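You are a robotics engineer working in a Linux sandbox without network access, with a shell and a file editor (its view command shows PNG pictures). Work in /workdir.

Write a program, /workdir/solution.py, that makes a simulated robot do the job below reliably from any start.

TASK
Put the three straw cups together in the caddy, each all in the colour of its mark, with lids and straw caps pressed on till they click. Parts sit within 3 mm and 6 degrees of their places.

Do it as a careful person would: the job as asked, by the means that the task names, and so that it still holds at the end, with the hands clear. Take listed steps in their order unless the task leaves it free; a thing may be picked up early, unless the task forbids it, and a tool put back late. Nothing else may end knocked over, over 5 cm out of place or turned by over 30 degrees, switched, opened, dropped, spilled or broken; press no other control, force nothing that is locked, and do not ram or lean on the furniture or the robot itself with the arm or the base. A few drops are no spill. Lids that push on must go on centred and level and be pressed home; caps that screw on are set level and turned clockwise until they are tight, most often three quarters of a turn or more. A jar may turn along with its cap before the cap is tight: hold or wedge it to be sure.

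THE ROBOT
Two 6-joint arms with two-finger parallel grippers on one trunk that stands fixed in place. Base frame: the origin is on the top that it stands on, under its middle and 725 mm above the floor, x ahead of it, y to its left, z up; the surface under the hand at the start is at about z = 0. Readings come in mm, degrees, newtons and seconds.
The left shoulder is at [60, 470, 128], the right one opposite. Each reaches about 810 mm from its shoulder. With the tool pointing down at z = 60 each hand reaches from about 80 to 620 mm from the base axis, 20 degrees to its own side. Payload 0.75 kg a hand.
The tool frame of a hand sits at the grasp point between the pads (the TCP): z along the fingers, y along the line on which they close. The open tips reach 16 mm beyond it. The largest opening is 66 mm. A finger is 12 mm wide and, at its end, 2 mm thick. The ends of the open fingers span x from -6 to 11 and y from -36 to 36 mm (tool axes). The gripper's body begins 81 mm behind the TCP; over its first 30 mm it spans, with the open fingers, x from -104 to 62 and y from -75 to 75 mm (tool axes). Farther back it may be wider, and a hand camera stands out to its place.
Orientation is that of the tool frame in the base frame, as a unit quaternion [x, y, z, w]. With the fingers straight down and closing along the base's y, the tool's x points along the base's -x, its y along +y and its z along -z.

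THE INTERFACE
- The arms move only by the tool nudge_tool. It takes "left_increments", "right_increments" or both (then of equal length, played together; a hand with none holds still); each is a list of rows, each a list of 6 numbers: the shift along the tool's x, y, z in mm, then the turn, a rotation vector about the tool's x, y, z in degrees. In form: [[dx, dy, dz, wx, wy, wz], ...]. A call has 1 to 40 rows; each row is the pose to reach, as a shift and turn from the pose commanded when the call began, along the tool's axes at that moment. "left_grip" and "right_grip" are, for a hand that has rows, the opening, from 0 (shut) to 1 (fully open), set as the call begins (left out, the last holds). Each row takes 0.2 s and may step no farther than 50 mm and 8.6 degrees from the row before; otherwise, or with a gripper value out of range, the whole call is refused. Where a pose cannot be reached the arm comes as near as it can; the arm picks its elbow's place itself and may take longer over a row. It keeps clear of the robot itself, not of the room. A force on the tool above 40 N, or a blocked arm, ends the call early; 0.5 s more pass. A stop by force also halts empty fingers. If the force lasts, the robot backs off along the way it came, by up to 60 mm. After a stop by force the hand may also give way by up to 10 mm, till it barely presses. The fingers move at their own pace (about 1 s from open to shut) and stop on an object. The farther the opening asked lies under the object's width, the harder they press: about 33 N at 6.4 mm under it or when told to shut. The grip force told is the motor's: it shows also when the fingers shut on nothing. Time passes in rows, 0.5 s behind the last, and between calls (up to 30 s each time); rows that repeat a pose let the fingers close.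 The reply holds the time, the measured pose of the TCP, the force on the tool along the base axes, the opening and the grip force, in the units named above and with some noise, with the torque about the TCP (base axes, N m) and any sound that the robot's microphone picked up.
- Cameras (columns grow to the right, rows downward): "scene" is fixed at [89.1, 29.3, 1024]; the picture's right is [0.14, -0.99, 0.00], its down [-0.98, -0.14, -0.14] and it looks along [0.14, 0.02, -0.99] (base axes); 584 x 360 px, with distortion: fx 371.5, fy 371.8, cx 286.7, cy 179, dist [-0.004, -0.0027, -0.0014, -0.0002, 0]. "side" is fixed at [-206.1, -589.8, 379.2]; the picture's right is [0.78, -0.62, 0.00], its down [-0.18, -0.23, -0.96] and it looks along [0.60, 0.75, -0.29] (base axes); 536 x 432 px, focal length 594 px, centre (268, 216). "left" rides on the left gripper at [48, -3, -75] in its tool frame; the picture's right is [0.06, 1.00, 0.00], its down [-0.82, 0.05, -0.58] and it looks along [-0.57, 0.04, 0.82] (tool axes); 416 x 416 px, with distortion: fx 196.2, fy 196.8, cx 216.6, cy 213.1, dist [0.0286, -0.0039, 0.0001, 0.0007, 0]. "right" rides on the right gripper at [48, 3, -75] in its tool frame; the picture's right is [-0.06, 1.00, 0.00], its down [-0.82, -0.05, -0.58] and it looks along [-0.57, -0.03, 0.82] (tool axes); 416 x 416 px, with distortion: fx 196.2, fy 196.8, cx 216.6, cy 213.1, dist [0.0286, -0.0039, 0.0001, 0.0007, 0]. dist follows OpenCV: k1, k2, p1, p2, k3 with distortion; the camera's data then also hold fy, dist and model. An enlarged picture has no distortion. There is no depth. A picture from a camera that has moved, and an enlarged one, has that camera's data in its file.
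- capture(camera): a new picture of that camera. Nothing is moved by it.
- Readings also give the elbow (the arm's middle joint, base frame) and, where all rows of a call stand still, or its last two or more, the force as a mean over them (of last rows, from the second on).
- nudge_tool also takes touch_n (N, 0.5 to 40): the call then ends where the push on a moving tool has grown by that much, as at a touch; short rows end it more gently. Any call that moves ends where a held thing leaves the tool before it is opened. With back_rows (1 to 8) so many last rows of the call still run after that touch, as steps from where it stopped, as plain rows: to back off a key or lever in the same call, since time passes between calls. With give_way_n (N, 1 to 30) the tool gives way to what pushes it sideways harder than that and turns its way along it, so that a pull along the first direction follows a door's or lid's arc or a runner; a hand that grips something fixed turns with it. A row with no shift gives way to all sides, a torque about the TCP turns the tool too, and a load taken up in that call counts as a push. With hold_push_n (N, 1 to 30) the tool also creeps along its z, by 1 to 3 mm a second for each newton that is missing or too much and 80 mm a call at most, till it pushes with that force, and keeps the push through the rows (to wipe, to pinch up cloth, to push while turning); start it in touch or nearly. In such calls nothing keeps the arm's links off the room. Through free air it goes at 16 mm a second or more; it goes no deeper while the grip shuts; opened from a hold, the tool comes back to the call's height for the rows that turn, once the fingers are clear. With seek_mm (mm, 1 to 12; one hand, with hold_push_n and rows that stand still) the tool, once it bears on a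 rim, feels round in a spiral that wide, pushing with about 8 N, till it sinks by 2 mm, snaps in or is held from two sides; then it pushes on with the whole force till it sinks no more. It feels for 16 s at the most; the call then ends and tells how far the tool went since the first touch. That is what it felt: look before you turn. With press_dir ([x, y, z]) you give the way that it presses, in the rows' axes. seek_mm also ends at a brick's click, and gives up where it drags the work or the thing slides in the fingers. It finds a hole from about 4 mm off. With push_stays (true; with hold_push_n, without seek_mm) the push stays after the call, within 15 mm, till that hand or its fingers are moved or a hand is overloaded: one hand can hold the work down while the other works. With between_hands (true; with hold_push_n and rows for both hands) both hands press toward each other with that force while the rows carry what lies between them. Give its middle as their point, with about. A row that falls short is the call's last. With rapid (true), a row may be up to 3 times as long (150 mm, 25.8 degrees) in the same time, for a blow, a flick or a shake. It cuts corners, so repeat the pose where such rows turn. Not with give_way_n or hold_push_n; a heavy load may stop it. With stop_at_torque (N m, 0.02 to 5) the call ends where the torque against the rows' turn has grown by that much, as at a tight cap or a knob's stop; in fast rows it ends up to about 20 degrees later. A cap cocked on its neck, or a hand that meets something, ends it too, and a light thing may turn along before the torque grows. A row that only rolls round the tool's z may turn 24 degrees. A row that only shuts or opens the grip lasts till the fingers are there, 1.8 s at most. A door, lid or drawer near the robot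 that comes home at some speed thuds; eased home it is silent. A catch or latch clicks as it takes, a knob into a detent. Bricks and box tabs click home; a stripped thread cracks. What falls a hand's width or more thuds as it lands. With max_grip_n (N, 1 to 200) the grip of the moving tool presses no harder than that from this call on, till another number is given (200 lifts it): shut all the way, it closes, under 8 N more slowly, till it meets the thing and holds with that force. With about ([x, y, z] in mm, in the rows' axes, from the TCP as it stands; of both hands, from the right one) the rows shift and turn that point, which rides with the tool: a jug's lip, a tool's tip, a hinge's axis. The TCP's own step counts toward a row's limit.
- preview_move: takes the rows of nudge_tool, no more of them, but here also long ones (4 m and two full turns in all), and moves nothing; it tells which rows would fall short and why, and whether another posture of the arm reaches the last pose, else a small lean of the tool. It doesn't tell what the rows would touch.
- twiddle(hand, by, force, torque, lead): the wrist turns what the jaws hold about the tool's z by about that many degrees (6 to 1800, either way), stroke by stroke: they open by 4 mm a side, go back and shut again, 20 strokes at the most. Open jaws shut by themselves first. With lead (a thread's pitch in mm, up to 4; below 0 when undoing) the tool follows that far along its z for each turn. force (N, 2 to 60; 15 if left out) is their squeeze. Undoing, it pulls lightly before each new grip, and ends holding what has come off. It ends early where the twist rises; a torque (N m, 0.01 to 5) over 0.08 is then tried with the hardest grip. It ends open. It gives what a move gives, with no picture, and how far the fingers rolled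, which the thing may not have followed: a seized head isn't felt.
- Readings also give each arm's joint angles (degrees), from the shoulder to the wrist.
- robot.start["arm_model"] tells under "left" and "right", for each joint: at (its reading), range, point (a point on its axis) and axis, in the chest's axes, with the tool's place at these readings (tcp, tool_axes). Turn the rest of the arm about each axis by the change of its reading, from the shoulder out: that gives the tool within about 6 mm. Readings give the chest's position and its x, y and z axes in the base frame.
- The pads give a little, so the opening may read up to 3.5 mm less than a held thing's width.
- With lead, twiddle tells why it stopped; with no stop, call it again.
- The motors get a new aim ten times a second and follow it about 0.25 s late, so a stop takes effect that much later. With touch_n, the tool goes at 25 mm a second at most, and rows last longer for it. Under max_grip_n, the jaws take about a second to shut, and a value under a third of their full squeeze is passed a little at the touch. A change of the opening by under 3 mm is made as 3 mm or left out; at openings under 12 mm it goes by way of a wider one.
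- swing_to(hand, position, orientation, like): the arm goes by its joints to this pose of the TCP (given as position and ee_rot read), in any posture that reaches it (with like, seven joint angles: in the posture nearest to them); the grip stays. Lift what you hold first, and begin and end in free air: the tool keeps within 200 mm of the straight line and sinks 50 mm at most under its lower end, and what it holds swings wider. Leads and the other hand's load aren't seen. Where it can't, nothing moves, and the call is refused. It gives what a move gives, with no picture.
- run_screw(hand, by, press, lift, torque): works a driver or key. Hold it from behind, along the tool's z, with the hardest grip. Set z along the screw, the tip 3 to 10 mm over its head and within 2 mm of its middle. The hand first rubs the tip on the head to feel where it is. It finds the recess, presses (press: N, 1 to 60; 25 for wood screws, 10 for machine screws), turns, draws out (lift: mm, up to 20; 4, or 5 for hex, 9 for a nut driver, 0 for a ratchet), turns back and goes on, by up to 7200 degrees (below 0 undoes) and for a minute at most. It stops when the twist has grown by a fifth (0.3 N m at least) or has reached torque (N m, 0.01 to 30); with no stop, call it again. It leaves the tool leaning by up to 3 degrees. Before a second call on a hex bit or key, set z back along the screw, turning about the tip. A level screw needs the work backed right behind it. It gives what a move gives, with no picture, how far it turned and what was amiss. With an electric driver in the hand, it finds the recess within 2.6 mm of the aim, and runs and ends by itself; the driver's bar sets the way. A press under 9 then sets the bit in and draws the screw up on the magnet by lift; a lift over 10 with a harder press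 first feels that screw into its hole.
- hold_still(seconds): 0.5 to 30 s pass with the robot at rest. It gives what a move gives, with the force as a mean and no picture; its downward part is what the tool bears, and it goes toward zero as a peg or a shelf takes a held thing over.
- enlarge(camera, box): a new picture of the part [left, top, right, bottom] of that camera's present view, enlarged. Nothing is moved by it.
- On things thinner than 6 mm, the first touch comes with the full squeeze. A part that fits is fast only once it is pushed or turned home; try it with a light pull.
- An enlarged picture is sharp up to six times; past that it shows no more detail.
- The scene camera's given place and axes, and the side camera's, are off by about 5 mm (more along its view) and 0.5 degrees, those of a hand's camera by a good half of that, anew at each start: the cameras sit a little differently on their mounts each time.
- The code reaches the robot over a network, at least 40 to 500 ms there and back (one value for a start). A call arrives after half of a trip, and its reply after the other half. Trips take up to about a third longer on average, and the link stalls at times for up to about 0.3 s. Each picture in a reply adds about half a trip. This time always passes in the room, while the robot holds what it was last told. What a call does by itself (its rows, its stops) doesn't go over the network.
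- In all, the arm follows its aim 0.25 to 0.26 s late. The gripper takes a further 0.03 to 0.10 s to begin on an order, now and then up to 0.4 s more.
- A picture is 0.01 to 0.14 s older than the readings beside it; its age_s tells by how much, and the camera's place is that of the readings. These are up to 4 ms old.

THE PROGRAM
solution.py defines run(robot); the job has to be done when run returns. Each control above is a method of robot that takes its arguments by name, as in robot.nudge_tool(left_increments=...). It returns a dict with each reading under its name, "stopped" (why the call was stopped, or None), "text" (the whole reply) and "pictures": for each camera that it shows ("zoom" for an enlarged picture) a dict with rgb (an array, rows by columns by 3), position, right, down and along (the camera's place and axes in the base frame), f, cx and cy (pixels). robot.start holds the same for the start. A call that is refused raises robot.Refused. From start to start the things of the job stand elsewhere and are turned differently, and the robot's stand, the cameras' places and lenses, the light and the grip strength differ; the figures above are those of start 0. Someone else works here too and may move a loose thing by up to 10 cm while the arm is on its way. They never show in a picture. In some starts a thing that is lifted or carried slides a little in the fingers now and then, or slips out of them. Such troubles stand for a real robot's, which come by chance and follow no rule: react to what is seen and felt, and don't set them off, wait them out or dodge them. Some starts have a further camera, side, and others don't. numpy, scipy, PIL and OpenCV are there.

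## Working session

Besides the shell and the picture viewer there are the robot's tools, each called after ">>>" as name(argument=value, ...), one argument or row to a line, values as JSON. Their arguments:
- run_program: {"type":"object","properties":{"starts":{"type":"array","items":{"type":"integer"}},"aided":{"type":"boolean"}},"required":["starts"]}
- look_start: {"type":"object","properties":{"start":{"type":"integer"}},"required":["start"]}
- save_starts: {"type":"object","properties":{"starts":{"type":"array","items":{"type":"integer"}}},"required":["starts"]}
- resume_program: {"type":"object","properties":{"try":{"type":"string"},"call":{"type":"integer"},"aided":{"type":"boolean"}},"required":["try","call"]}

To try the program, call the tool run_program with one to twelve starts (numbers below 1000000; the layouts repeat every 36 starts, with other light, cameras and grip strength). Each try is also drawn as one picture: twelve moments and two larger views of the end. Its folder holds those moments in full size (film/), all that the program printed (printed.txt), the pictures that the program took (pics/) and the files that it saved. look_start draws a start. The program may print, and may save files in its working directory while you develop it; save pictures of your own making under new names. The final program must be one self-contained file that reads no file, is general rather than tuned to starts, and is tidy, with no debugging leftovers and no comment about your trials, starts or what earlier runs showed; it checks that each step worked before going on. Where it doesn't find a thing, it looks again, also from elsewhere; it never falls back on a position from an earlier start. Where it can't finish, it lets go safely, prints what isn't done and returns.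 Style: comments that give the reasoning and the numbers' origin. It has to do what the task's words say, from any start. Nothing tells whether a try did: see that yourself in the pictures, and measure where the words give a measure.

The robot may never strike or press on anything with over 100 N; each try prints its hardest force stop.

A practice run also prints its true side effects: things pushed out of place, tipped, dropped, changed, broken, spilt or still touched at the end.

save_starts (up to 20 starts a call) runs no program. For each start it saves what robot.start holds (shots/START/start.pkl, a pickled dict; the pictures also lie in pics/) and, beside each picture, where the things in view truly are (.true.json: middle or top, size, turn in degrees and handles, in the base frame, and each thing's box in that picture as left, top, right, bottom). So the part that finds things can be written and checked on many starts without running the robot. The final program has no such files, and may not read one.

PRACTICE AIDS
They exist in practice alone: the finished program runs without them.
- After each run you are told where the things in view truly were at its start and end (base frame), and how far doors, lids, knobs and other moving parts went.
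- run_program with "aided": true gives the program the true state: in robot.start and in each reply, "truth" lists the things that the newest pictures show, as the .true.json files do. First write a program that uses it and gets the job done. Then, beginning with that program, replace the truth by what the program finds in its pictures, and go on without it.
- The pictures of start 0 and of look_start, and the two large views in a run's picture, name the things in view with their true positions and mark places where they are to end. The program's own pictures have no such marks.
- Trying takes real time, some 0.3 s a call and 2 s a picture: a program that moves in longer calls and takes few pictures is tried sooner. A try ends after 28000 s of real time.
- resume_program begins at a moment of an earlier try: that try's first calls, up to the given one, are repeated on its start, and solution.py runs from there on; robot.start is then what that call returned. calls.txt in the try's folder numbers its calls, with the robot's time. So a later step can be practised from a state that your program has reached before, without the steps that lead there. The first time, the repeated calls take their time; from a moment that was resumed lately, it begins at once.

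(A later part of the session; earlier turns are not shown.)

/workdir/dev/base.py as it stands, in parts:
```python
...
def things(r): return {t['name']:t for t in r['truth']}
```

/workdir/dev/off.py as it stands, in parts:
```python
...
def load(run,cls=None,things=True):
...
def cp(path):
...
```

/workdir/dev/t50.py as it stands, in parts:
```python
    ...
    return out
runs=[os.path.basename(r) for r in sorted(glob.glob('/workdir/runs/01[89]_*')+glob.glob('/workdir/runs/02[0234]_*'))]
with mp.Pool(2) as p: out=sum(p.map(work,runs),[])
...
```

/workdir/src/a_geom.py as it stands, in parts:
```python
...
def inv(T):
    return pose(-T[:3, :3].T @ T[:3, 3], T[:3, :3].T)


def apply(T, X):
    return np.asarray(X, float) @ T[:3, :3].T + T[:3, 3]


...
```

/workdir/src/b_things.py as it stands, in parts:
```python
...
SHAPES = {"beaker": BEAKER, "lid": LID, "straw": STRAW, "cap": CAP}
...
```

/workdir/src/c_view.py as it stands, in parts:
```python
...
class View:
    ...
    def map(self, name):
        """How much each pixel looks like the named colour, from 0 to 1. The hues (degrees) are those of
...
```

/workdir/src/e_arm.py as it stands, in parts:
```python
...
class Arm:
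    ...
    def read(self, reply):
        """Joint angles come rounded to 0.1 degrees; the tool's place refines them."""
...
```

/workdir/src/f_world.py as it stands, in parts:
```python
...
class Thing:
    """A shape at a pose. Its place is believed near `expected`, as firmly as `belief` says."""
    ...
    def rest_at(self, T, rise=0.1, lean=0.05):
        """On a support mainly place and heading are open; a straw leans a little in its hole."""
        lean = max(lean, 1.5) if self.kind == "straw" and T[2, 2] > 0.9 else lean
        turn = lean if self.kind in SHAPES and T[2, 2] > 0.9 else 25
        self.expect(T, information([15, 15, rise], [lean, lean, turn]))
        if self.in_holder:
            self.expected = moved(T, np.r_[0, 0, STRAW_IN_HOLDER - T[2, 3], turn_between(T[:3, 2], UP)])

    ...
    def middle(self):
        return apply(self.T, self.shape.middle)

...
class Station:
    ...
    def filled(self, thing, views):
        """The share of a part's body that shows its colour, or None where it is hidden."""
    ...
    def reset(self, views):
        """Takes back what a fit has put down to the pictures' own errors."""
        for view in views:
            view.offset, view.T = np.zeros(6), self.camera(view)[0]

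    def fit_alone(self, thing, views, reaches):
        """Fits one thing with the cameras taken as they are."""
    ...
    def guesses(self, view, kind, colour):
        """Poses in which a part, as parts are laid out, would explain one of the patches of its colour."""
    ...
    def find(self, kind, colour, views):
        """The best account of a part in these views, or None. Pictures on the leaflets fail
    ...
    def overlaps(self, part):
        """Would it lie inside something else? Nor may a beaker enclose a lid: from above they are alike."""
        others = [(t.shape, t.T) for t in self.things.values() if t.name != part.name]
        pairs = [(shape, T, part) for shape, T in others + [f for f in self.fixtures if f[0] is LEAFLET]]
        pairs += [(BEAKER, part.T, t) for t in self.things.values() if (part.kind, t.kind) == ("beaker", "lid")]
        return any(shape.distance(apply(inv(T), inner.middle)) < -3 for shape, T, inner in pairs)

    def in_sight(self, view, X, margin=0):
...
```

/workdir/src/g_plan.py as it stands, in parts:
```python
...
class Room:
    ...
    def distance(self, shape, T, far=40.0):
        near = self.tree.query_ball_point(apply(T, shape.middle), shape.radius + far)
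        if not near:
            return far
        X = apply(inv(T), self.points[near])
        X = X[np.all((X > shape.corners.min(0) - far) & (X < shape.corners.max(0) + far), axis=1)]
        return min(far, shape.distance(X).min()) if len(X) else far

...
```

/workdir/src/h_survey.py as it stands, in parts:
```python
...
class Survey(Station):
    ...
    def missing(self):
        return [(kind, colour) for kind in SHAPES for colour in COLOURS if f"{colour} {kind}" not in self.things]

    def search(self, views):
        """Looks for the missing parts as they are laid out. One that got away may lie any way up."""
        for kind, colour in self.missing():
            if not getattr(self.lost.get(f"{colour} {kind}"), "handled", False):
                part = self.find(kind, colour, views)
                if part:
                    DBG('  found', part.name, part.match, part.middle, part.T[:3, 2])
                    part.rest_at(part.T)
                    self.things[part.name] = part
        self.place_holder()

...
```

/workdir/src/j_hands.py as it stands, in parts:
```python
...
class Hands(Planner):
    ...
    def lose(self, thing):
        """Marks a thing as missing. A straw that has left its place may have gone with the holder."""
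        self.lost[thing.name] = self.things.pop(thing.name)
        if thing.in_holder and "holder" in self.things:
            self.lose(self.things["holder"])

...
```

```bash
cd /workdir && cat src/j_hands.py
```

```text
# ---------------------------------------------------------------- handling one part

POISE = 4.0     # a part is centred this far above its first touch


class Hands(Planner):
    """Picks, sets down and fits parts, by eye."""

    def __init__(self, robot):
        super().__init__(robot)
        self.misses = collections.Counter()     # how often a hand came for a part and did not see it there

    def seat(self, part):
        """Where the part belongs on its base as that was last seen."""
        base = self.base(part)
        if part.kind == "beaker":
            return self.planned_seat(part.kind, part.colour)
        if part.kind == "straw":        # upright through the bore
            return pose(apply(base.T, BORE * UP) + UP * (SEATS["straw"] - BORE))
        return base.T @ pose(UP * SEATS[part.kind])

    def mouth(self, part):
        """Points around the opening that takes the part."""
        seat, entry = self.seat(part), HANDLING[part.kind].entry
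        radius, depth = {"beaker": (50, 5), "lid": (30, 35), "straw": (30, 20), "cap": (8, 40)}[part.kind]
        return apply(seat, np.vstack([ring(radius, entry, 8), ring(radius, entry - depth, 8)]))

    def offset(self, part):
        """The part against its seat: sideways where the two meet and upward (mm), and its tilt."""
        D, entry = inv(self.seat(part)) @ part.T, HANDLING[part.kind].entry
        return np.hypot(*apply(D, UP * max(entry - D[2, 3], 0))[:2]), D[2, 3], np.arccos(min(D[2, 2], 1))

    def journey(self, arm, goal, **options):
        """Travels to a pose, with the other arm parked."""
        q = arm.solve(goal, 0.5)
        if q is None:
            raise Trouble(f"the {arm.side} arm cannot reach there")
        self.park(self.other(arm))
        self.travel(arm, q, **options)

    def sight(self, part, views, reaches=(6, 3, 1.5), rise=1.0, lean=0.3):
        """Refits a resting part; False if it is not where it was."""
        before = part.T
        part.rest_at(before, rise, lean)
        self.fit([part], views, reaches)
        DBG('    sight', part.name, part.match, part.kind != 'caddy' and self.filled(part, views), part.T[:3, 3] - before[:3, 3])
        if not self.shows(part, views):
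            part.T = before
            return False
        return True

    def lose(self, thing):
        """Marks a thing as missing. A straw that has left its place may have gone with the holder."""
        self.lost[thing.name] = self.things.pop(thing.name)
        if thing.in_holder and "holder" in self.things:
            self.lose(self.things["holder"])

    # ---- picking

    def take(self, part, hold):
        """Closes the fingers on a part where it is."""
        arm, how = hold.arm, HANDLING[part.style]

        def tool(back=0.0):
            return spun(part.turned(hold.skew), hold.spin) @ hold.grasp @ pose(-back * UP)

        def check(reaches):
            views = [self.look(arm.side, part.corners, 14)]
            if not self.sight(part, views, reaches):
                self.misses[part.name] += 1
                raise Trouble(f"the {part.name} is not where it was")
            return views

        self.journey(arm, tool(STANDOFF), **{arm.side + "_grip": how.opening / FULL_OPENING})
        views = check((8, 4, 2, 1.2))
        if part.kind == "cap" and self.turn_round(part, views):
            raise Trouble(f"the {part.name} lies the other way round")
        if np.linalg.norm(arm.miss(tool(STANDOFF), (0, 0, 0))[:3]) > 4:
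            arm.correct(tool(STANDOFF - 8))
        # The open fingers pass a wide part by less than 4 mm, so they are centred before they get there.
        arm.glide(tool(24 if how.most > 50 else 9), 6, speed=10)
        if how.most > 50:
            arm.settle(tool(15), 1.5, height=3)
        arm.correct(tool(1))
        check((3, 1.5, 1))
        # Fingertips that touch the table stick there, and many corrections would only press them on it.
        if not arm.settle(tool(), 1.3, height=1.2, tries=3):
            arm.settle(tool(), 2.0, height=1.8, tries=2)
        if np.linalg.norm(arm.miss(tool(), (0, 0, 0))[:3]) > 3:
            raise Trouble(f"the fingers did not get around the {part.name}")
        arm.grip(0, how.force)
        arm.held, arm.in_hand, arm.attempts = part, inv(hold.grasp), 0
        part.handled = True
        if hold.skew:       # the pads may turn it square, or it may jam askew
            part.T = part.turned(hold.skew / 2)
            check((5, 2.5, 1.2))
            arm.in_hand = inv(arm.pose) @ part.T
        DBG('    gripped', arm.width)
        self.feel(arm)

    def pick(self, part, hold):
        """Takes a part, lifts it and measures it in the hand."""
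        arm = hold.arm
        self.take(part, hold)
        rise = self.lift(part) * (part.T[:3, 2] if self.lift(part) > LIFT else UP)
        arm.glide(shifted(arm.pose, rise), 8, speed=12)
        self.carry(arm)
        self.in_hand(arm, [self.look(arm.side, part.corners)])

    @staticmethod
    def gripping(arm):
        return HANDLING[arm.held.style].least < arm.width < HANDLING[arm.held.style].most

    def feel(self, arm):
        if not self.gripping(arm):
            raise Trouble(f"the {arm.held.name} is not between the fingers")

    def in_hand(self, arm, views, base=None):
        """Measures how the part sits in the hand, and with it where its base is."""
        part, tool = arm.held, arm.pose
        self.feel(arm)
        self.carry(arm)
        before, base_before = part.T, base and base.T

        def trial(T, under):
            part.expect(T, self.grip_belief(tool, T))
            if base:
                base.rest_at(under, 1.0, 0.4)
            self.reset(views)
            self.fit([part] + [base] * bool(base), views, (5, 2.5, 1.2))
            return part.seen, base and base.seen

        T, under = before, base_before
        most = trial(T, under)[0]
        if base and base.kind == "straw" and base.match < 0.6:      # it may have been pushed over in the bore
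            bore = self.bore(part)
            leans = [pose(bore, rot(turn)) @ pose(-bore) @ self.seat(base) for turn in ring(5.5 * DEG, 0, 6)]
            under = max([under, self.seat(base)] + leans, key=lambda lean: trial(T, lean)[1])
            most = trial(T, under)[0]
        if part.match < 0.6:        # it may have swung between the pads, or slid down along them
            guesses = []
            for swing, slide in itertools.product((0, 7, -7, 15, -15, 25, -25, 38, -38), (0, 6, 13)):
                guess = tool @ pose(10 * UP, rot([0, swing * DEG, 0])) @ pose(-10 * UP) @ inv(tool) @ before
                guess = shifted(guess, -slide * unit(UP - tool[:3, 1] * tool[2, 1]))
                part.expect(guess, self.grip_belief(tool, guess))
                guesses.append((self.fit_alone(part, views[:1], (6, 3, 1.2)).seen, part.T))
            for _, guess in sorted(guesses, key=lambda guess: -guess[0])[:3]:
                seen = trial(guess, under)[0]
                if seen > 1.15 * most + 3:
                    most, T = seen, guess
            trial(T, under)
        DBG('    in hand', part.name, T is before and under is base_before, part.match, round(part.seen), self.filled(part, views),
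            gap(before, part.T) / np.r_[1, 1, 1, DEG, DEG, DEG], base and (base.match, round(base.seen), gap(base_before, base.T)[:3]))
        if part.match < 0.3:        # glare and fingers may leave little more than that of an outline
            part.T = before
            raise Trouble(f"the {part.name} was not seen in the hand")
        arm.in_hand = inv(tool) @ part.T
        if base and base.match < 0.3:
            base.T = base_before
            raise Trouble(f"the {base.name} is not where it was")

    @staticmethod
    def grip_belief(tool, T):
        """Flat pads leave a part free to slide along them and to swing about the line between them."""
        A = carried_to(T, tool @ pose(10 * UP))
        return A.T @ information([3, 0.4, 3], [1.2, 6, 1.2], tool[:3, :3]) @ A

    # ---- watching

    def foresee(self, view, things, noise):
        """What an enlarged picture (0.45 mm a pixel) would tell about two things, its own error aside."""
        H, A = np.zeros((12, 12)), np.vstack([carried_to(view.T, thing.T) for thing in things])
        for s, thing in zip((slice(0, 6), slice(6, 12)), things):
            edges = self.edges(view, thing, 0)
            if edges:
                H[s, s] = edges.normal_form(view.T, thing.T, 1)[0] * (view.depth(thing.middle) / view.f[0] / 0.45) ** 2
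        return H - H @ A @ np.linalg.solve(noise + A.T @ H @ A, A.T @ H)

    def watch(self, arm, enough):
        """The cameras to watch the fitting by. Where the hand's own and the scene camera leave more
        doubt than `enough` (mm), the other hand goes where its camera adds most."""
        part, helper = arm.held, self.other(arm)
        things, target = (part, self.base(part)), apply(self.seat(part), UP * HANDLING[part.kind].entry)
        known = (self.foresee(self.lens(arm.side), things, VIEW_NOISE[arm.side])
                 + self.foresee(self.lens("scene"), things, OTHER_VIEW["scene"]))
        known[:6, :6] += self.grip_belief(arm.pose, part.T)
        known[6:, 6:] += information([15, 15, 1], [1.5, 1.5, 10])
        between = np.hstack([carried_to(part.T, pose(target))[:3], -carried_to(things[1].T, pose(target))[:3]])

        def doubt(H):
            return np.sqrt(np.diag(between @ np.linalg.inv(H) @ between.T) @ [1, 1, 0.2])

        DBG('    own doubt', doubt(known))
        if doubt(known) < enough:
            return [arm.side, "scene"]
        found = []
        rises = (35, 50) if arm.attempts % 2 else (12, 28)      # after a failure, from elsewhere
        for q, distance in self.side_views(Room(self, helper), target, rises, (210, 290)):
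            added = self.foresee(self.lens(helper.side, q), things, OTHER_VIEW[helper.side])
            found.append((doubt(known + added) + distance / 4000, q))
        for _, q in sorted(found, key=lambda f: f[0])[:4]:
            DBG('    watch', _)
            try:
                self.travel(helper, q)
                return [arm.side, "scene", helper.side]
            except Trouble:
                continue
        return [arm.side, "scene"]

    def look_at_work(self, part, cameras, lid=None):
        """The part and the mouth of its base, from the working hand (the first camera) and the others."""
        self.carry(self.arms[cameras[0]])
        points = np.vstack([part.corners, lid.corners if lid else self.mouth(part)])
        views = [self.look(camera, points, 10) for camera in cameras]
        for view in views[1:]:
            view.noise = OTHER_VIEW[view.camera]
        return views

    # ---- fitting

    def lower(self, arm, goal, point, short=2.5):
        """Down to a pose; False if something holds the hand up by more than `short` mm.
        A joint may merely stick, so it is asked three times."""
        learned = arm.learned.copy()
        for _ in range(3):
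            arm.correct(goal, point)
            self.carry(arm)
            miss = arm.miss(goal, point)
            DBG('      lower', miss[:3], miss[3:] / DEG)
            if miss[2] > -short:
                return True
        arm.learned = learned
        return False

    def centre(self, arm, tool, cameras):
        """Brings the held part just over its mouth. The chamfers take in about 3 mm."""
        part, entry = arm.held, HANDLING[arm.held.kind].entry
        for _ in range(5):
            self.in_hand(arm, self.look_at_work(part, cameras), self.base(part))
            aside, height, tilt = self.offset(part)
            DBG('    offset', aside, height - entry, tilt / DEG)
            if aside < 1.3 and tilt < 2.5 * DEG and height < entry + POISE + 3:
                return
            if aside > 4 or tilt > 5 * DEG or height > entry + HOVER + 5:
                arm.glide(tool(entry + HOVER - 3), speed=10)
            arm.settle(tool(entry + POISE), 0.9, arm.in_hand[:3, 3], 2.0)
        if aside > 2.2:
            raise Trouble(f"the {part.name} could not be centred")

    def enter(self, arm, tool, cameras):
        """Takes the centred part down to its seat; False if it does not go in or does not click."""
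        part, entry = arm.held, HANDLING[arm.held.kind].entry

        def lower(height, short=2.5):
            return self.lower(arm, tool(height), apply(arm.in_hand, UP * max(entry - height - 5, 0)), short)

        if part.kind == "beaker":       # it slides down the last millimetres by itself
            return lower(entry - 7, 4) and lower(0.5, 5)
        if part.kind == "straw":        # in steps, so that it stays centred in the bore
            return lower(entry - 6, 3) and all(lower(height, 6) for height in (74, 50, 26, 6))
        clicks = self.clicks
        lower(entry - 4)
        self.in_hand(arm, self.look_at_work(part, cameras), self.base(part))
        aside, height, tilt = self.offset(part)
        DBG('    entered', aside, height, tilt / DEG)
        if self.clicks == clicks and (aside > {"lid": 2.8, "cap": 1.8}[part.kind] or tilt > 7 * DEG):
            return False
        q, point = arm.solve(shifted(arm.pose, -UP * max(height, 0)), 0), apply(arm.in_hand, 15 * UP)
        if q is None:
            raise Trouble(f"the {arm.side} arm cannot press the {part.name} on")
        for newtons in (5, 12, 19, 26, 33):     # push fits take 6 to 30 N
            clicked, stopped = self.clicks > clicks, arm.push(q, point, newtons)
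            DBG('      press', newtons, gap(arm.pose, arm.pose_at(q)) / np.r_[1, 1, 1, DEG, DEG, DEG], arm.force, arm.width)
            if stopped or clicked:      # one step past the click presses it home
                break
        arm.push(arm.q, point, 0)
        self.carry(arm)
        part.clicked = self.clicks > clicks
        return part.clicked

    def fit_on(self, arm):
        """Brings the held part onto its base, lets go and checks how it sits."""
        part, entry = arm.held, HANDLING[arm.held.kind].entry
        room = Room(self, arm, self.cup(part), other_arm=False)
        hold = best_hold(room, part, self.seat(part), inv(arm.in_hand), entry + HOVER)
        if not hold:
            raise Trouble(f"the {part.name} cannot be put on as it is held")

        def tool(height):
            return spun(self.seat(part) @ pose(height * UP), hold.spin) @ inv(arm.in_hand)

        self.journey(arm, tool(entry + HOVER))
        cameras = self.watch(arm, 0.8 if part.kind == "beaker" else 0)
        for attempt in range(3):
            self.centre(arm, tool, cameras)
            if self.enter(arm, tool, cameras):
                break
            arm.glide(shifted(arm.pose, UP * max(entry + 8 - self.offset(part)[1], 5)), 6, speed=8)
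            self.carry(arm)
            if attempt == 2:
                raise Trouble(f"the {part.name} did not go home")
            if len(cameras) < 3:
                cameras = self.watch(arm, 0)
        self.leave(arm, cameras)

    def leave(self, arm, cameras):
        """Lets go of a part in its place and checks how it sits."""
        part, base = arm.held, self.base(arm.held)
        lid = self.base(base) if part.kind == "cap" else None
        if lid:
            self.straighten(arm, cameras)
        self.let_go(arm)
        views, below = self.look_at_work(part, cameras, lid), [base] + [lid] * bool(lid)
        part.rest_at(self.seat(part), 2, 2)
        for thing in below:
            thing.rest_at(thing.T, 1.0, 0.4)
        self.fit([part] + below, views, (5, 2.5, 1.2))
        DBG('    seated', part.match, base.match, self.offset(part), lid and self.lean(part) / DEG)
        part.done = self.shows(part, views) and self.seated(part)
        if not part.done:
            raise Trouble(f"the {part.name} does not sit in its place")

    def seated(self, part):
        """Within the task's 3 mm and 6 degrees. A straw can lean by 7 degrees in the bore; that is
        put right once its cap is on."""
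        aside, height, tilt = self.offset(part)
        return (aside < 3 and abs(height) < 3 and tilt < (9 if part.kind == "straw" else 6) * DEG
                and (part.clicked or part.kind in ("beaker", "straw")))

    def bore(self, cap):
        return apply(self.base(self.base(cap)).T, BORE * UP)

    def lean(self, cap):
        """The straw runs from the lid's bore to the cap: the turn that would set it upright."""
        return turn_between(unit(cap.middle - self.bore(cap)), UP)

    def straighten(self, arm, cameras):
        """A straw stays as its foot is put down, so by its cap it is held upright just off the floor."""
        cap, straw = arm.held, self.base(arm.held)
        lid = self.base(straw)
        for attempt in range(5):
            self.in_hand(arm, self.look_at_work(cap, cameras, lid), lid)
            turn, bore = rot(self.lean(cap)), self.bore(cap)
            straw.T = pose(cap.T[:3, 3], turn.T) @ pose(-SEATS["cap"] * UP)
            DBG('    lean', self.lean(cap) / DEG, straw.T[2, 3] - self.seat(straw)[2, 3])
            if np.linalg.norm(self.lean(cap)) < 1.3 * DEG or attempt == 4:
                break
            rise = self.seat(straw)[2, 3] + 3 - straw.T[2, 3]
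            arm.settle(pose(bore - turn @ bore + UP * rise, turn) @ arm.pose, 0.6, arm.in_hand[:3, 3], 1.5, 3)
        straw.T[2, 3] = self.seat(straw)[2, 3]

    def revisit(self, part):
        """Takes hold of a part that has clicked, without lifting it, to set it upright and check it."""
        hold = min(self.picks(part).values(), key=lambda hold: hold.cost, default=None)
        if not hold:
            raise Trouble(f"no grasp reaches the {part.name}")
        self.take(part, hold)
        self.leave(hold.arm, self.watch(hold.arm, 0))

    def let_go(self, arm):
        self.carry(arm)
        arm.grip(HANDLING[arm.held.style].opening)
        arm.held = None
        arm.glide(arm.pose @ pose(-STANDOFF * UP), 8, speed=10)

    def set_down(self, arm, T):
        """Puts the held part on the table at T."""
        part = arm.held
        hold = best_hold(Room(self, arm, other_arm=False), part, shifted(T, 1.5 * UP), inv(arm.in_hand), LIFT)
        if not hold:
            raise Trouble(f"the {part.name} cannot be set down as it is held")

        def tool(height):
            return spun(shifted(T, UP * height), hold.spin) @ inv(arm.in_hand)

        self.journey(arm, tool(LIFT))
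        with contextlib.suppress(Trouble):      # unseen, it is still better on the table than in the hand
            self.in_hand(arm, [self.look(arm.side, part.corners)])
        self.feel(arm)
        arm.glide(tool(8), 8, speed=8)
        self.lower(arm, tool(0.5), arm.in_hand[:3, 3], 1.2)
        self.let_go(arm)
        part.T = T
        if part.upturned:
            self.lose(part)
            raise Trouble(f"the {part.name} was tipped over and has to be found again")
        if not self.sight(part, [self.look(arm.side, part.corners, 14)], (8, 4, 2, 1.2)):
            raise Trouble(f"the {part.name} did not stay where it was set down")
```

```bash
cd /workdir && cat dev/off.py && cat > dev/t51.py <<'EOF'
exec(open('/workdir/dev/off.py').read())
def DBG(*a): pass
import os
def prep(run):
    _,views=load(run)
    cps=sorted(glob.glob(f'/workdir/runs/{run}/cp_*.pkl'),key=lambda f:int(f.split('_')[-1][:-4])); st=cp(cps[0])
    tiles=[]
    for k in range(1,14):
        v=views[k]
        if v.camera!='scene': break
        tiles.append(v)
    return st,tiles,views
for run,name in (('018_26','green cap'),('020_3','green cap'),('019_32','purple cap'),('019_30',None)):
    run=[os.path.basename(r) for r in glob.glob('/workdir/runs/*') if os.path.basename(r).startswith(run.split('_')[0]) and os.path.basename(r).endswith('_'+run.split('_')[1])][0]
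    st,tiles,views=prep(run)
    print(run)
    for n,t in st.things.items(): print('   ',n,np.round(t.middle,1),np.round(t.T[:3,2],2),round(t.match,2),round(t.seen,1))
    if name:
        colour,kind=name.split()
        st.reset(tiles); st.lose(st.things[name])
        for view in tiles:
            for T in st.guesses(view,kind,colour):
                part=Thing(kind,colour,SHAPES[kind],T)
                if st.overlaps(part) or (st.filled(part,[view]) or 0)<0.25: continue
                st.fit_alone(part,[view],(6,3,1.5)); m1=part.match; f=st.filled(part,[view]); 
                if m1<0.3: continue
                st.fit_alone(part,tiles,(2.5,1.2))
                print('  cand',np.round(part.middle),np.round(part.T[:3,2],2),round(m1,2),f,round(part.match,2),round(part.seen,1),st.overlaps(part))
EOF
ls runs | tail -5; python3 dev/t51.py 2>&1 | head -150
```

```text
import pickle, json, glob, sys, time
def DBG(*a): print(*a)
GONE=[]
for f in sorted(glob.glob('/workdir/src/*.py')): exec(compile(open(f).read(),f,'exec'))
np.set_printoptions(precision=2,suppress=True,linewidth=200)
class Fake:
    def __init__(s,start): s.start=start
def load(run,cls=None,things=True):
    d=pickle.load(open(glob.glob(f'/workdir/runs/{run}/log.pkl')[0] if not run.endswith('.pkl') else run,'rb'))
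    st=(cls or Job)(Fake(d['start']))
    st.scene_error=d['scene']
    for h in SIDES: st.arms[h].errors=d['errors'][h]
    if things:
        for n,(kind,colour,T,marks) in d['things'].items():
            sh=Caddy(marks) if kind=='caddy' else HOLDER if kind=='holder' else SHAPES[kind]
            st.things[n]=Thing(kind,colour,sh,T)
    st.fixtures+=[(LEAFLET,T) for T in d['fix']]
    folder=glob.glob(f'/workdir/runs/{run}/log.pkl')[0][:-7]
    pics=sorted((f for f in glob.glob(folder+'pics/*.png') if '/000_' not in f),key=lambda f:int(f.split('/')[-1].split('_')[0]))
    class Views:
        def __len__(s): return len(d['views'])
        def __getitem__(s,k):
            if isinstance(k,slice): return [s[i] for i in range(*k.indices(len(s)))]
            x=d['views'][k]; v=View.__new__(View); v.__dict__.update(x)
            v.rgb=(x['rgb8'] if 'rgb8' in x else cv2.imread(pics[k])[...,::-1]).astype(np.float32)/255
            v.hsv=cv2.cvtColor(cv2.GaussianBlur(v.rgb,(0,0),0.8),cv2.COLOR_RGB2HSV); v.maps={}
            v.T=moved(st.camera(v)[0],v.offset)
            return v
    views=Views()
    st.truth=d['truth']; st.d=d
    return st,views
def draw(view,objs,k=2,crop=None):
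    im=cv2.resize((view.rgb*255).astype(np.uint8)[...,::-1],None,fx=k,fy=k,interpolation=cv2.INTER_CUBIC).copy()
    for o in objs:
        sh,T,c=(o.shape,o.T,o.colour) if isinstance(o,Thing) else o
        eye=apply(inv(T),view.T[:3,3])
        if hasattr(sh,'edges'): E=[(n,X) for n,ol,(X,t,_) in sh.edges(eye,c)]
        else: E=[('dark',np.vstack(sh.clouds))]
        for name,X in E:
            W=apply(T,X)
            for uv,z in zip(view.project(W),view.depth(W)):
                if z>10 and np.abs(uv).max()<3000: cv2.circle(im,tuple(np.round(((uv+.5)*k-.5)*8).astype(int)),8,(0,0,255) if name!='dark' else (255,255,0),-1,cv2.LINE_AA,3)
    if crop is not None:
        p,r=crop; c=((view.project(p)+.5)*k).astype(int); r=int(r*k*view.f[0]/view.depth(p))
        im=cv2.getRectSubPix(im,(2*r,2*r),(float(c[0]),float(c[1])))
    cv2.putText(im,f'{getattr(view,"number","")} {view.camera}',(3,14),0,0.5,(255,0,0),1)
    return im
def grid(ims,cols,out='/workdir/dev/m.png',h=None):
    if h: ims=[cv2.resize(i,(int(i.shape[1]*h/i.shape[0]),h),interpolation=cv2.INTER_AREA if h<i.shape[0] else cv2.INTER_CUBIC) for i in ims]
    H=max(i.shape[0] for i in ims);W=max(i.shape[1] for i in ims)
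    g=np.zeros(((len(ims)+cols-1)//cols*H,cols*W,3),np.uint8)
    for k,i in enumerate(ims): g[k//cols*H:k//cols*H+i.shape[0],k%cols*W:k%cols*W+i.shape[1]]=i
    cv2.imwrite(out,g)
def cp(path):
    d=pickle.load(open(glob.glob(path)[0],'rb')); st=Job(Fake(d['start'])); st.scene_error=d['scene']
    for n,(kind,colour,T,marks,done) in d['things'].items():
        st.things[n]=Thing(kind,colour,Caddy(marks) if kind=='caddy' else HOLDER if kind=='holder' else SHAPES[kind],T); st.things[n].done,st.things[n].clicked=done
    st.lost={n:Thing(k,c,HOLDER if k=='holder' else SHAPES[k],T) for n,(k,c,T) in d['lost'].items()}; st.holes=d['holes']
    for h,a in st.arms.items():
        a.errors,(a.aim,a.anchored,a.way,a.learned),held,a.in_hand=d['arms'][h]; a.held=held and st.things[held]
        if a.aim is not None: a.q=a.aim
    st.fixtures+=[(LEAFLET if c is None else Solid(c),T) for c,T in d['fix']]; st.unknown=cKDTree(d['unknown'])
    return st
def pitch(hold): return round(np.arctan2(hold.grasp[0,2],-hold.grasp[2,2])/DEG)
024_start41
024_start43
024_start44
024_start46
024_start47
Traceback (most recent call last):
  File "/workdir/dev/t51.py", line 14, in <module>
    run=[os.path.basename(r) for r in glob.glob('/workdir/runs/*') if os.path.basename(r).startswith(run.split('_')[0]) and os.path.basename(r).endswith('_'+run.split('_')[1])][0]
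        ~~~~~~~~~~~~~~~~~~~~~~~~~~~~~~~~~~~~~~~~~~~~~~~~~~~~~~~~~~~~~~~~~~~~~~~~~~~~~~~~~~~~~~~~~~~~~~~~~~~~~~~~~~~~~~~~~~~~~~~~~~~~~~~~~~~~~~~~~~~~~~~~~~~~~~~~~~~~~~~~~~~~~~~~^^^
IndexError: list index out of range
```

```bash
cd /workdir && python3 - <<'EOF'
s=open('dev/t51.py').read()
import re
s=re.sub(r"    run=\[os.path.*\n","    run=run.replace('_','_start')\n",s)
open('dev/t51.py','w').write(s)
EOF
python3 dev/t51.py 2>&1 | head -150
```

```text
018_start26
    caddy [353.9 -13.4  15.9] [-0.  0.  1.] 0.0 0.0
    green beaker [308.  315.4  43.7] [0. 0. 1.] 0.0 0.0
    purple beaker [414.8 209.3  43.8] [ 0. -0.  1.] 0.0 0.0
    yellow beaker [196.1 302.5  43.9] [ 0. -0.  1.] 0.0 0.0
    green lid [149.  -10.2  10.5] [-0. -0.  1.] 0.0 0.0
    purple lid [222.  -92.9  10.7] [-0. -0.  1.] 0.0 0.0
    yellow lid [315.7 200.2  10.8] [-0.  0.  1.] 0.0 0.0
    green straw [ 442.8 -291.3   75. ] [-0. -0.  1.] 0.0 0.0
    purple straw [ 342.7 -283.2   75. ] [-0. -0.  1.] 0.0 0.0
    yellow straw [ 392.7 -287.1   75. ] [-0. -0.  1.] 0.0 0.0
    green cap [159.8 -25.5   8.5] [-0.88 -0.48 -0.  ] 0.0 0.0
    purple cap [ 405.6 -218.1    8.3] [-0.38  0.93 -0.  ] 0.0 0.0
    yellow cap [ 256.4 -190.2    8.4] [-0.99  0.11  0.  ] 0.0 0.0
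    holder [ 392.9 -287.1   16. ] [0. 0. 1.] 0.0 0.0
  cand [165. -23.   8.] [0.68 0.74 0.  ] 0.75 1.0 0.92 96.0 False
  cand [483. -96.   8.] [ 1.    0.08 -0.  ] 0.83 1.0 0.96 176.0 False
  cand [483. -96.   8.] [ 1.    0.09 -0.  ] 0.71 1.0 0.96 176.0 False
  cand [480. -91.   8.] [0.14 0.99 0.  ] 0.68 None 0.54 101.5 False
  cand [481. -96.   8.] [-1.   -0.08 -0.  ] 0.64 1.0 0.78 143.0 False
  cand [481. -96.   8.] [-0.99 -0.11 -0.  ] 0.69 1.0 0.76 143.0 False
  cand [481. -96.   8.] [-0.99 -0.12 -0.  ] 0.78 1.0 0.75 141.0 False
  cand [480. -94.   8.] [-0.18 -0.98  0.  ] 0.57 1.0 0.49 111.4 False
  cand [483. -96.   8.] [ 1.    0.08 -0.  ] 0.78 1.0 0.96 174.0 False
  cand [166. -24.   9.] [0.78 0.63 0.  ] 0.33 None 0.38 44.1 False
  cand [165. -23.   8.] [0.69 0.73 0.  ] 0.73 1.0 0.92 88.0 False
  cand [165. -20.   8.] [ 0.99 -0.13  0.  ] 0.32 1.0 0.88 89.0 False
  cand [483. -96.   8.] [ 1.    0.08 -0.  ] 0.91 1.0 0.96 176.0 False
  cand [483. -96.   8.] [ 1.    0.08 -0.  ] 0.92 1.0 0.96 176.0 False
  cand [480. -95.   8.] [0.01 1.   0.  ] 0.37 1.0 0.39 74.1 False
  cand [481. -96.   9.] [-0.98  0.18  0.  ] 0.6 1.0 0.68 116.0 False
  cand [481. -96.   8.] [-0.99 -0.11 -0.  ] 0.72 1.0 0.77 145.0 False
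  cand [481. -96.   8.] [-0.99 -0.12 -0.  ] 0.72 1.0 0.75 141.0 False
  cand [484. -93.   8.] [ 0.34 -0.94 -0.  ] 0.36 1.0 0.59 110.8 False
  cand [482. -96.   9.] [ 0.98 -0.2  -0.  ] 0.68 1.0 0.71 124.2 False
  cand [483. -96.   8.] [ 1.    0.08 -0.  ] 0.86 1.0 0.96 176.0 False
  cand [483. -96.   8.] [0.99 0.12 0.  ] 0.66 1.0 0.91 172.0 False
  cand [483. -98.   8.] [0.54 0.84 0.  ] 0.61 1.0 0.51 95.0 False
  cand [481. -96.   9.] [-0.96  0.27  0.  ] 0.67 1.0 0.61 108.0 False
  cand [481. -96.   8.] [-1.  -0.1 -0. ] 0.73 1.0 0.76 142.0 False
  cand [481. -96.   8.] [-0.99 -0.13 -0.  ] 0.53 1.0 0.77 152.0 False
  cand [484. -93.   8.] [ 0.42 -0.91 -0.  ] 0.66 1.0 0.61 116.4 False
  cand [483. -95.   8.] [ 0.92 -0.4  -0.  ] 0.68 1.0 0.67 125.8 False
020_start3
    caddy [344.9 -42.5  16. ] [-0.  0.  1.] 0.0 0.0
    green beaker [296.6 353.7  43.9] [ 0. -0.  1.] 0.0 0.0
    green lid [182.2 -26.3  10.6] [-0. -0.  1.] 0.0 0.0
    green straw [ 366.8 -291.2   75. ] [-0.  0.  1.] 0.0 0.0
    purple straw [ 266.3 -287.4   75. ] [-0.  0.  1.] 0.0 0.0
    purple cap [437.  -44.    8.6] [0.46 0.89 0.  ] 0.0 0.0
    holder [ 316.4 -288.9   16. ] [0. 0. 1.] 0.0 0.0
    purple beaker [444.9 184.3  43.8] [-0. -0.  1.] 0.0 0.0
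    yellow beaker [252.  193.5  43.8] [ 0. -0.  1.] 0.0 0.0
    purple lid [348.5 227.7  10.6] [-0.  0.  1.] 0.0 0.0
    yellow lid [ 163.9 -193.2   10.4] [-0. -0.  1.] 0.0 0.0
    yellow straw [ 316.6 -289.    75. ] [ 0.01 -0.01  1.  ] 0.0 0.0
    green cap [189.4 -10.9   8.5] [-0.95 -0.32 -0.  ] 0.0 0.0
    yellow cap [446.4 -89.7   8.3] [ 0.34  0.94 -0.  ] 0.0 0.0
  cand [ 367. -227.    8.] [ 1.  0. -0.] 0.75 1.0 0.79 134.0 False
  cand [ 367. -227.    8.] [ 1.    0.01 -0.  ] 0.65 1.0 0.78 133.0 False
  cand [ 368. -224.    8.] [-0.01  1.    0.  ] 0.48 1.0 0.48 84.0 False
  cand [ 367. -227.    9.] [-1.    0.04 -0.  ] 0.53 1.0 0.85 144.0 False
  cand [ 366. -227.    8.] [-1.   -0.01  0.  ] 0.91 1.0 0.95 163.0 False
  cand [ 366. -227.    8.] [-1.   -0.01  0.  ] 0.78 1.0 0.95 163.0 False
  cand [ 368. -229.    8.] [ 0.02 -1.   -0.  ] 0.48 1.0 0.51 88.0 False
  cand [ 367. -227.    9.] [ 0.99 -0.12  0.  ] 0.49 1.0 0.77 131.0 False
  cand [ 367. -227.    8.] [ 1.  0. -0.] 0.75 1.0 0.79 134.0 False
  cand [ 367. -227.    8.] [ 1.    0.01 -0.  ] 0.67 1.0 0.78 133.0 False
  cand [ 368. -224.    8.] [-0.01  1.    0.  ] 0.48 1.0 0.48 84.0 False
  cand [ 367. -227.    9.] [-1.    0.08 -0.  ] 0.52 1.0 0.84 143.0 False
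  cand [ 366. -227.    8.] [-1.   -0.01  0.  ] 0.91 1.0 0.95 163.0 False
  cand [ 366. -227.    8.] [-1.   -0.01  0.  ] 0.79 1.0 0.95 163.0 False
  cand [ 368. -229.    8.] [ 0.02 -1.   -0.  ] 0.48 1.0 0.5 87.0 False
  cand [ 367. -227.    9.] [ 1.   -0.08  0.  ] 0.47 1.0 0.76 129.0 False
  cand [188. -10.   9.] [-0.98 -0.18  0.  ] 0.43 1.0 0.75 24.0 False
  cand [192. -10.   8.] [-0.42 -0.91 -0.  ] 0.55 1.0 0.79 44.4 False
  cand [184.  -7.   9.] [-0.23 -0.97  0.  ] 0.45 1.0 0.77 43.0 False
  cand [188. -10.   9.] [ 0.71 -0.7   0.  ] 0.56 1.0 0.83 40.0 False
  cand [189.  -8.   8.] [ 0.66  0.75 -0.  ] 0.5 1.0 0.8 32.0 False
  cand [187.  -7.   9.] [-0.04  1.    0.  ] 0.5 1.0 0.8 32.0 False
  cand [185.  -7.   8.] [-0.99  0.14 -0.  ] 0.58 1.0 0.83 42.9 False
  cand [188.  -6.   8.] [-0.71 -0.71 -0.  ] 0.34 1.0 0.0 0.0 False
  cand [185.  -7.   9.] [-0.26 -0.96  0.  ] 0.5 1.0 0.63 53.1 False
  cand [190.  -9.   9.] [ 0.84 -0.54  0.  ] 0.46 None 0.5 32.1 False
019_start32
    caddy [333.1 -50.3  16. ] [-0.  0.  1.] 0.0 0.0
    green beaker [190.7 205.2  43.8] [ 0. -0.  1.] 0.0 0.0
    purple beaker [453.9 129.1  43.8] [ 0. -0.  1.] 0.0 0.0
    yellow beaker [299.1 179.4  43.8] [ 0. -0.  1.] 0.0 0.0
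    green lid [ 156.5 -135.7   10.5] [ 0. -0.  1.] 0.0 0.0
    purple lid [ 454.6 -164.9   10.7] [ 0. -0.  1.] 0.0 0.0
    yellow lid [433.7 225.6  10.7] [0. 0. 1.] 0.0 0.0
    green straw [ 293.8 -321.2   74.9] [-0.01  0.    1.  ] 0.0 0.0
    purple straw [ 193.8 -310.1   75. ] [-0.01  0.    1.  ] 0.0 0.0
    yellow straw [ 243.7 -315.1   75. ] [-0.   -0.01  1.  ] 0.0 0.0
    green cap [ 221.5 -173.     8.5] [0.13 0.99 0.  ] 0.0 0.0
    yellow cap [ 389.6 -234.7    8.5] [0.99 0.15 0.  ] 0.0 0.0
    holder [ 244.2 -315.3   16. ] [0. 0. 1.] 0.0 0.0
    purple cap [ 469.9 -154.     8.5] [-0.69  0.72  0.  ] 0.0 0.0
  cand [ 471. -154.    8.] [ 1.   -0.08  0.  ] 0.43 1.0 0.82 36.0 False
  cand [ 470. -153.    9.] [-0.63  0.78  0.  ] 0.53 1.0 0.87 54.0 False
  cand [ 470. -157.    9.] [-0.99 -0.12 -0.  ] 0.42 None 0.55 67.5 False
  cand [ 470. -154.    8.] [-0.87 -0.48 -0.  ] 0.39 None 0.5 46.2 False
  cand [ 472. -157.    8.] [ 0.28 -0.96 -0.  ] 0.48 1.0 0.67 61.6 False
  cand [ 471. -154.    8.] [ 1.   -0.06  0.  ] 0.47 1.0 0.84 42.0 False
  cand [ 471. -151.    8.] [-0.48  0.88  0.  ] 0.5 1.0 0.86 48.0 False
  cand [ 470. -157.    8.] [-0.99 -0.13 -0.  ] 0.48 None 0.53 64.8 False
  cand [ 470. -153.    8.] [-0.88 -0.48 -0.  ] 0.4 None 0.54 52.7 False
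  cand [ 472. -157.    8.] [ 0.24 -0.97 -0.  ] 0.49 1.0 0.65 59.7 False
  cand [155. 102.   8.] [ 0.99 -0.14  0.  ] 0.87 1.0 0.95 331.0 False
  cand [155. 101.   8.] [ 0.84  0.54 -0.  ] 0.49 1.0 0.52 172.2 False
  cand [154. 105.   8.] [ 0.12  0.99 -0.  ] 0.55 1.0 0.57 193.8 False
  cand [154. 102.   8.] [-0.99  0.15 -0.  ] 0.65 1.0 0.68 231.0 False
  cand [154. 102.   8.] [-0.99  0.14 -0.  ] 0.65 1.0 0.68 230.0 False
  cand [155. 102.   8.] [-0.74 -0.67 -0.  ] 0.35 1.0 0.37 123.4 False
  cand [156. 103.   8.] [ 0.34 -0.94  0.  ] 0.45 1.0 0.55 191.9 False
  cand [155. 102.   8.] [ 0.99 -0.14  0.  ] 0.84 1.0 0.95 332.0 False
  cand [155. 102.   8.] [ 0.99 -0.14  0.  ] 0.91 1.0 0.95 332.0 False
  cand [155. 101.   8.] [ 0.84  0.55 -0.  ] 0.5 1.0 0.52 173.0 False
  cand [154. 105.   8.] [ 0.12  0.99 -0.  ] 0.5 1.0 0.57 192.3 False
  cand [154. 102.   8.] [-0.99  0.15 -0.  ] 0.66 1.0 0.68 231.0 False
  cand [154. 102.   8.] [-0.99  0.14 -0.  ] 0.64 1.0 0.68 230.0 False
  cand [155. 102.   9.] [-0.73 -0.68  0.  ] 0.38 1.0 0.39 129.2 False
  cand [156. 103.   8.] [ 0.34 -0.94  0.  ] 0.43 1.0 0.55 190.9 False
  cand [155. 102.   8.] [ 0.99 -0.14  0.  ] 0.88 1.0 0.95 332.0 False
  cand [155. 102.   8.] [ 0.99 -0.14  0.  ] 0.9 1.0 0.96 333.0 False
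  cand [155. 101.   8.] [ 0.87  0.48 -0.  ] 0.5 1.0 0.52 174.3 False
  cand [154. 105.   8.] [ 0.12  0.99 -0.  ] 0.53 1.0 0.56 191.8 False
  cand [154. 102.   8.] [-0.99  0.15 -0.  ] 0.64 1.0 0.68 231.0 False
  cand [154. 102.   8.] [-0.99  0.14 -0.  ] 0.63 1.0 0.68 231.0 False
  cand [155. 102.   8.] [-0.74 -0.67 -0.  ] 0.35 1.0 0.38 126.4 False
  cand [156. 103.   8.] [ 0.33 -0.94  0.  ] 0.46 1.0 0.56 194.1 False
  cand [155. 102.   8.] [ 0.99 -0.14  0.  ] 0.88 1.0 0.96 333.0 False
  cand [155. 102.   8.] [ 0.99 -0.14  0.  ] 0.88 1.0 0.96 334.0 False
  cand [155. 101.   8.] [ 0.85  0.53 -0.  ] 0.47 1.0 0.52 173.2 False
  cand [154. 105.   8.] [ 0.12  0.99 -0.  ] 0.53 1.0 0.57 193.3 False
  cand [154. 102.   8.] [-0.99  0.15 -0.  ] 0.64 1.0 0.68 231.0 False
  cand [154. 102.   8.] [-0.99  0.14 -0.  ] 0.65 1.0 0.67 229.0 False
  cand [155. 102.   9.] [-0.71 -0.7   0.  ] 0.35 1.0 0.38 126.4 False
  cand [156. 103.   8.] [ 0.3  -0.95  0.  ] 0.44 1.0 0.56 196.0 False
  cand [155. 102.   8.] [ 0.99 -0.14  0.  ] 0.84 1.0 0.95 332.0 False
019_start30
    caddy [ 379.7 -104.3   16.1] [-0.  0.  1.] 0.0 0.0
    purple beaker [444.8 174.6  43.8] [ 0. -0.  1.] 0.0 0.0
    yellow beaker [359.  143.6  43.9] [0. 0. 1.] 0.0 0.0
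    green lid [ 93.4 108.1  10.5] [-0.  0.  1.] 0.0 0.0
    purple lid [  79.8 -138.1   10.5] [-0. -0.  1.] 0.0 0.0
    yellow lid [215.2  84.7  10.6] [0. 0. 1.] 0.0 0.0
    green straw [ 250.1 -318.1   75. ] [-0.    0.01  1.  ] 0.0 0.0
    purple straw [ 166.3 -373.3   75. ] [0.01 0.01 1.  ] 0.0 0.0
```

```bash
cd /workdir && cp -r src dev/src_ctx7 && python3 - <<'EOF'
p='src/h_survey.py'; s=open(p).read()
old='''        """Looks for the missing parts as they are laid out. One that got away may lie any way up."""
        for kind, colour in self.missing():
            if not getattr(self.lost.get(f"{colour} {kind}"), "handled", False):
                part = self.find(kind, colour, views)
                if part:
                    DBG('  found', part.name, part.match, part.middle, part.T[:3, 2])
                    part.rest_at(part.T)
                    self.things[part.name] = part
'''
new='''        """Looks for the missing parts as they are laid out; one that got away may lie any way up.
        Clear finds are taken first, as they rule out false accounts of the others."""
        for least in (0.75, 0):
            for kind, colour in self.missing():
                if not getattr(self.lost.get(f"{colour} {kind}"), "handled", False):
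                    part = self.find(kind, colour, views)
                    if part and part.match > least:
                        DBG('  found', part.name, part.match, part.middle, part.T[:3, 2])
                        part.rest_at(part.T)
                        self.things[part.name] = part
'''
assert old in s; open(p,'w').write(s.replace(old,new))
p='src/f_world.py'; s=open(p).read()
old='''        return any(shape.distance(apply(inv(T), inner.middle)) < -3 for shape, T, inner in pairs)
'''
new='''        least = 2 if part.kind == "cap" else -3     # a cap is solid for 8 mm around its middle
        return any(shape.distance(apply(inv(T), inner.middle)) < least for shape, T, inner in pairs)
'''
assert old in s; open(p,'w').write(s.replace(old,new))
EOF
cat src/b_things.py; cat > dev/t52.py <<'EOF'
exec(open('/workdir/dev/off.py').read())
def DBG(*a): pass
import multiprocessing as mp, os
def work(run):
    try:
        st0,views=load(run)
        cps=sorted(glob.glob(f'/workdir/runs/{run}/cp_*.pkl'),key=lambda f:int(f.split('_')[-1][:-4])); st=cp(cps[0])
    except Exception as e: return [(run,'skip',repr(e)[:50])]
    tiles=[]
    for k in range(1,14):
        v=views[k]
        if v.camera!='scene': break
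        tiles.append(v)
    out=[]; all_=dict(st.things)
    st.things={'caddy':all_['caddy']}; st.lost={}; st.fixtures=st.fixtures[:3]; st.reset(tiles)
    t0=time.time(); st.search(tiles); dt=time.time()-t0
    for n,t in all_.items():
        if not t.colour: continue
        p=st.things.get(n)
        d=p and np.linalg.norm(p.middle-t.middle); flip=p and p.T[:3,2]@t.T[:3,2]
        if not p or d>4 or flip<0.9: out.append((run,n,t.middle.round(),p and p.middle.round(),p and round(p.match,2),p and round(d,1),p and round(flip,2),round(dt,1)))
    return out
runs=[os.path.basename(r) for r in sorted(glob.glob('/workdir/runs/01[89]_*')+glob.glob('/workdir/runs/02[0234]_*'))]
with mp.Pool(2) as p: out=sum(p.map(work,runs),[])
print(len(runs),'runs'); [print(*o) for o in out]
EOF
time python3 dev/t52.py
```

```text
# Sizes of the parts, measured in enlarged pictures. A round part's z leads from its foot to its top.
BEAKER = Round([[(25.5, 0), (26.1, 2), (29.25, 87.8)]], [], [(20, 30), (22, 55), (24, 80)])
LID = Round([[(23.7, 0), (25.1, 2.5), (25.1, 7)], [(29.8, 7), (29.8, 10.4), (29.2, 11)], [(9.2, 11), (9.2, 21)]],
            [], [(16, 10), (24, 10)])
STRAW = Round([[(3, 0), (4, 1), (4, 139), (3, 140)], [(4.1, 125), (7, 128), (7, 130)]], [],
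              [(0, z) for z in range(8, 130, 10)])
CAP = Round([[(8.5, 0), (8.5, 15.2), (6.4, 19), (2.8, 20.2)]], [(4.3, 1.6, -1)], [(4, 8), (4, 14)])
SHAPES = {"beaker": BEAKER, "lid": LID, "straw": STRAW, "cap": CAP}
HOLDER = Solid([box((-75, 75), (-25, 25), (0, 32))])       # the wooden block in which the straws stand
STRAW_IN_HOLDER, HOLDER_PITCH = 5.0, 50.0       # height of a straw's foot, distance between the holes
BEAKER_FLOOR, BORE = 4.0, 15.0                  # heights of the inner floor, and of the middle of a lid's bore
WELL_PITCH, WELL_Y, WELL_FLOOR, CADDY_TOP, MARK_Y = 82.0, 6.0, 10.0, 32.0, -39.7     # in the caddy's axes
LYING = {"beaker": 87.9 * DEG, "straw": 88.7 * DEG, "cap": 90 * DEG}    # the axis of a part on its side, from upright


class Caddy(Solid):
    """The white block: three wells along its x, each with a coloured mark at the -y edge."""

    def __init__(self, marks):
        super().__init__([box((-125, 125), (-49, 49), (0, CADDY_TOP))])
        self.marks = marks
        self.patches = {colour: Solid([box((x - 20, x + 20), (-49, -30), (CADDY_TOP - 12, CADDY_TOP))])
                        for x, colour in zip((-WELL_PITCH, 0, WELL_PITCH), marks)}

    def edges(self, eye, colour):
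        X, tangent, outward = rectangle((-125.2, 125.2), (-49.2, 49.2), CADDY_TOP, 6)
        plain = (X[:, 1] > -49) | (np.abs((X[:, 0] + WELL_PITCH / 2) % WELL_PITCH - WELL_PITCH / 2) > 23)
        found = [("white", False, (X[plain], tangent[plain], outward[plain]))]
        for x, mark in zip((-WELL_PITCH, 0, WELL_PITCH), self.marks):
            X, tangent, outward = rectangle((x - 19.9, x + 19.9), (-49, -30.4), CADDY_TOP, 4)
            inner = X[:, 1] > -48
            found.append((mark, False, (X[inner], tangent[inner], outward[inner])))
            found.append(("grey", False, circle(27.3, CADDY_TOP - 2, 30, (x, WELL_Y))))
        return found


# The leaflets are A3 sheets that lean back on a prop; the origin is the middle of the front foot.
LEAFLET = Solid([np.vstack([box((0, 193), (-210, 210), (0,)), box((134,), (-210, 210), (265,))])])
CLUTTER = 38.0      # height of the food on a slate
# The robot's own camera mast leans back from the origin; each arm stands on a plinth.
MAST = Solid([np.vstack([ring(50, 0), ring(50, 50), ring(35, 105)]), box((-150, -78), (-50, 50), (645, 700)),
              np.vstack([ring(20, 60, 12), ring(20, 700, 12, (-165, 0))])])
PLINTH = Solid([np.vstack([ring(110, 0), ring(110, 20), ring(70, 80), ring(55, 160)])])

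# The hand in tool axes, from the given spans and from pictures of it. A finger's y starts at its pad.
FINGERS = {s: Solid([np.vstack([box((-6.5, 6.5), (0, 2.5 * s), (16,)), box((-25, 34), (0, 31 * s), (-40, -55)),
                                box((-20, 20), (0, 31 * s), (-78,))])]) for s in (1, -1)}
PALM = Solid([box((-27, 27), (-76, 76), (-108, -75)), box((27, 63), (-12, 12), (-95, -64)),
              box((-32, 32), (-32, 32), (-228, -108)), box((-114, -32), (-26, 26), (-150, -97))])
LINK = Solid([np.vstack([ring(45, -20, 8), ring(45, 300, 8)])])
29 runs
018_start26 green cap [160. -26.   9.] [483. -96.   8.] 0.96 330.4 -0.91 8.8
018_start26 purple cap [ 406. -218.    8.] [ 406. -221.    8.] 0.96 3.4 -0.99 8.8
018_start27 yellow cap [235.   7.   8.] [236.   8.   8.] 0.84 1.8 -1.0 6.5
018_start28 green straw [ 323. -164.   75.] [ 326. -166.   75.] 0.93 4.1 1.0 15.1
019_start30 green lid [ 93. 108.  10.] [211. -90.  11.] 0.91 230.5 1.0 8.5
019_start30 purple cap [ 380. -394.    9.] [ 384. -396.    8.] 0.94 3.6 -0.99 8.5
019_start30 yellow cap [ 167. -208.    8.] [ 165. -208.    8.] 0.95 2.0 -1.0 8.5
019_start32 purple beaker [454. 129.  44.] None None None None 13.9
019_start32 purple cap [ 470. -154.    9.] [155. 102.   8.] 0.95 405.8 -0.79 13.9
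020_start0 yellow cap [408.   2.   9.] [411.   1.   8.] 0.76 2.6 -0.99 8.0
020_start1 yellow cap [  70. -148.    8.] [  71. -147.    8.] 0.97 1.8 -1.0 13.9
020_start3 green cap [189. -11.   8.] [ 366. -227.    8.] 0.95 279.1 0.95 12.3
023_start54 purple cap [ 446. -189.    8.] [ 447. -191.    8.] 0.97 2.3 -1.0 12.0
023_start55 purple cap [ 555. -200.    8.] [ 556. -203.    8.] 0.96 2.9 -1.0 6.9
023_start57 yellow straw [ 294. -163.   75.] [ 298. -165.   75.] 0.86 4.3 1.0 11.3
024_start40 purple cap [ 419. -209.    9.] [ 419. -210.    9.] 0.88 1.6 -1.0 7.5
024_start40 yellow straw [ 311. -187.   75.] None None None None 7.5
real	2m40.461s
user	4m52.447s
sys	0m1.395s
```

```bash
cd /workdir && python3 - <<'EOF'
exec(open('/workdir/dev/off.py').read())
st,views=load('019_start30')
tr=st.truth
print(type(tr))
try:
    for t in tr: print(t if not isinstance(t,dict) else {k:t[k] for k in list(t)[:3]})
except Exception as e: print(e)
EOF
ls runs/019_start30; grep -n "found\|survey" runs/019_start30/printed.txt | head -30
```

```text
<class 'NoneType'>
'NoneType' object is not iterable
calls.txt
cp_110.pkl
cp_137.pkl
cp_171.pkl
cp_203.pkl
cp_238.pkl
cp_271.pkl
cp_283.pkl
cp_313.pkl
cp_345.pkl
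cp_358.pkl
cp_392.pkl
cp_41.pkl
cp_428.pkl
cp_464.pkl
cp_475.pkl
cp_53.pkl
cp_84.pkl
dbg.txt
film
film.png
log.pkl
pics
printed.txt
solution.py
```

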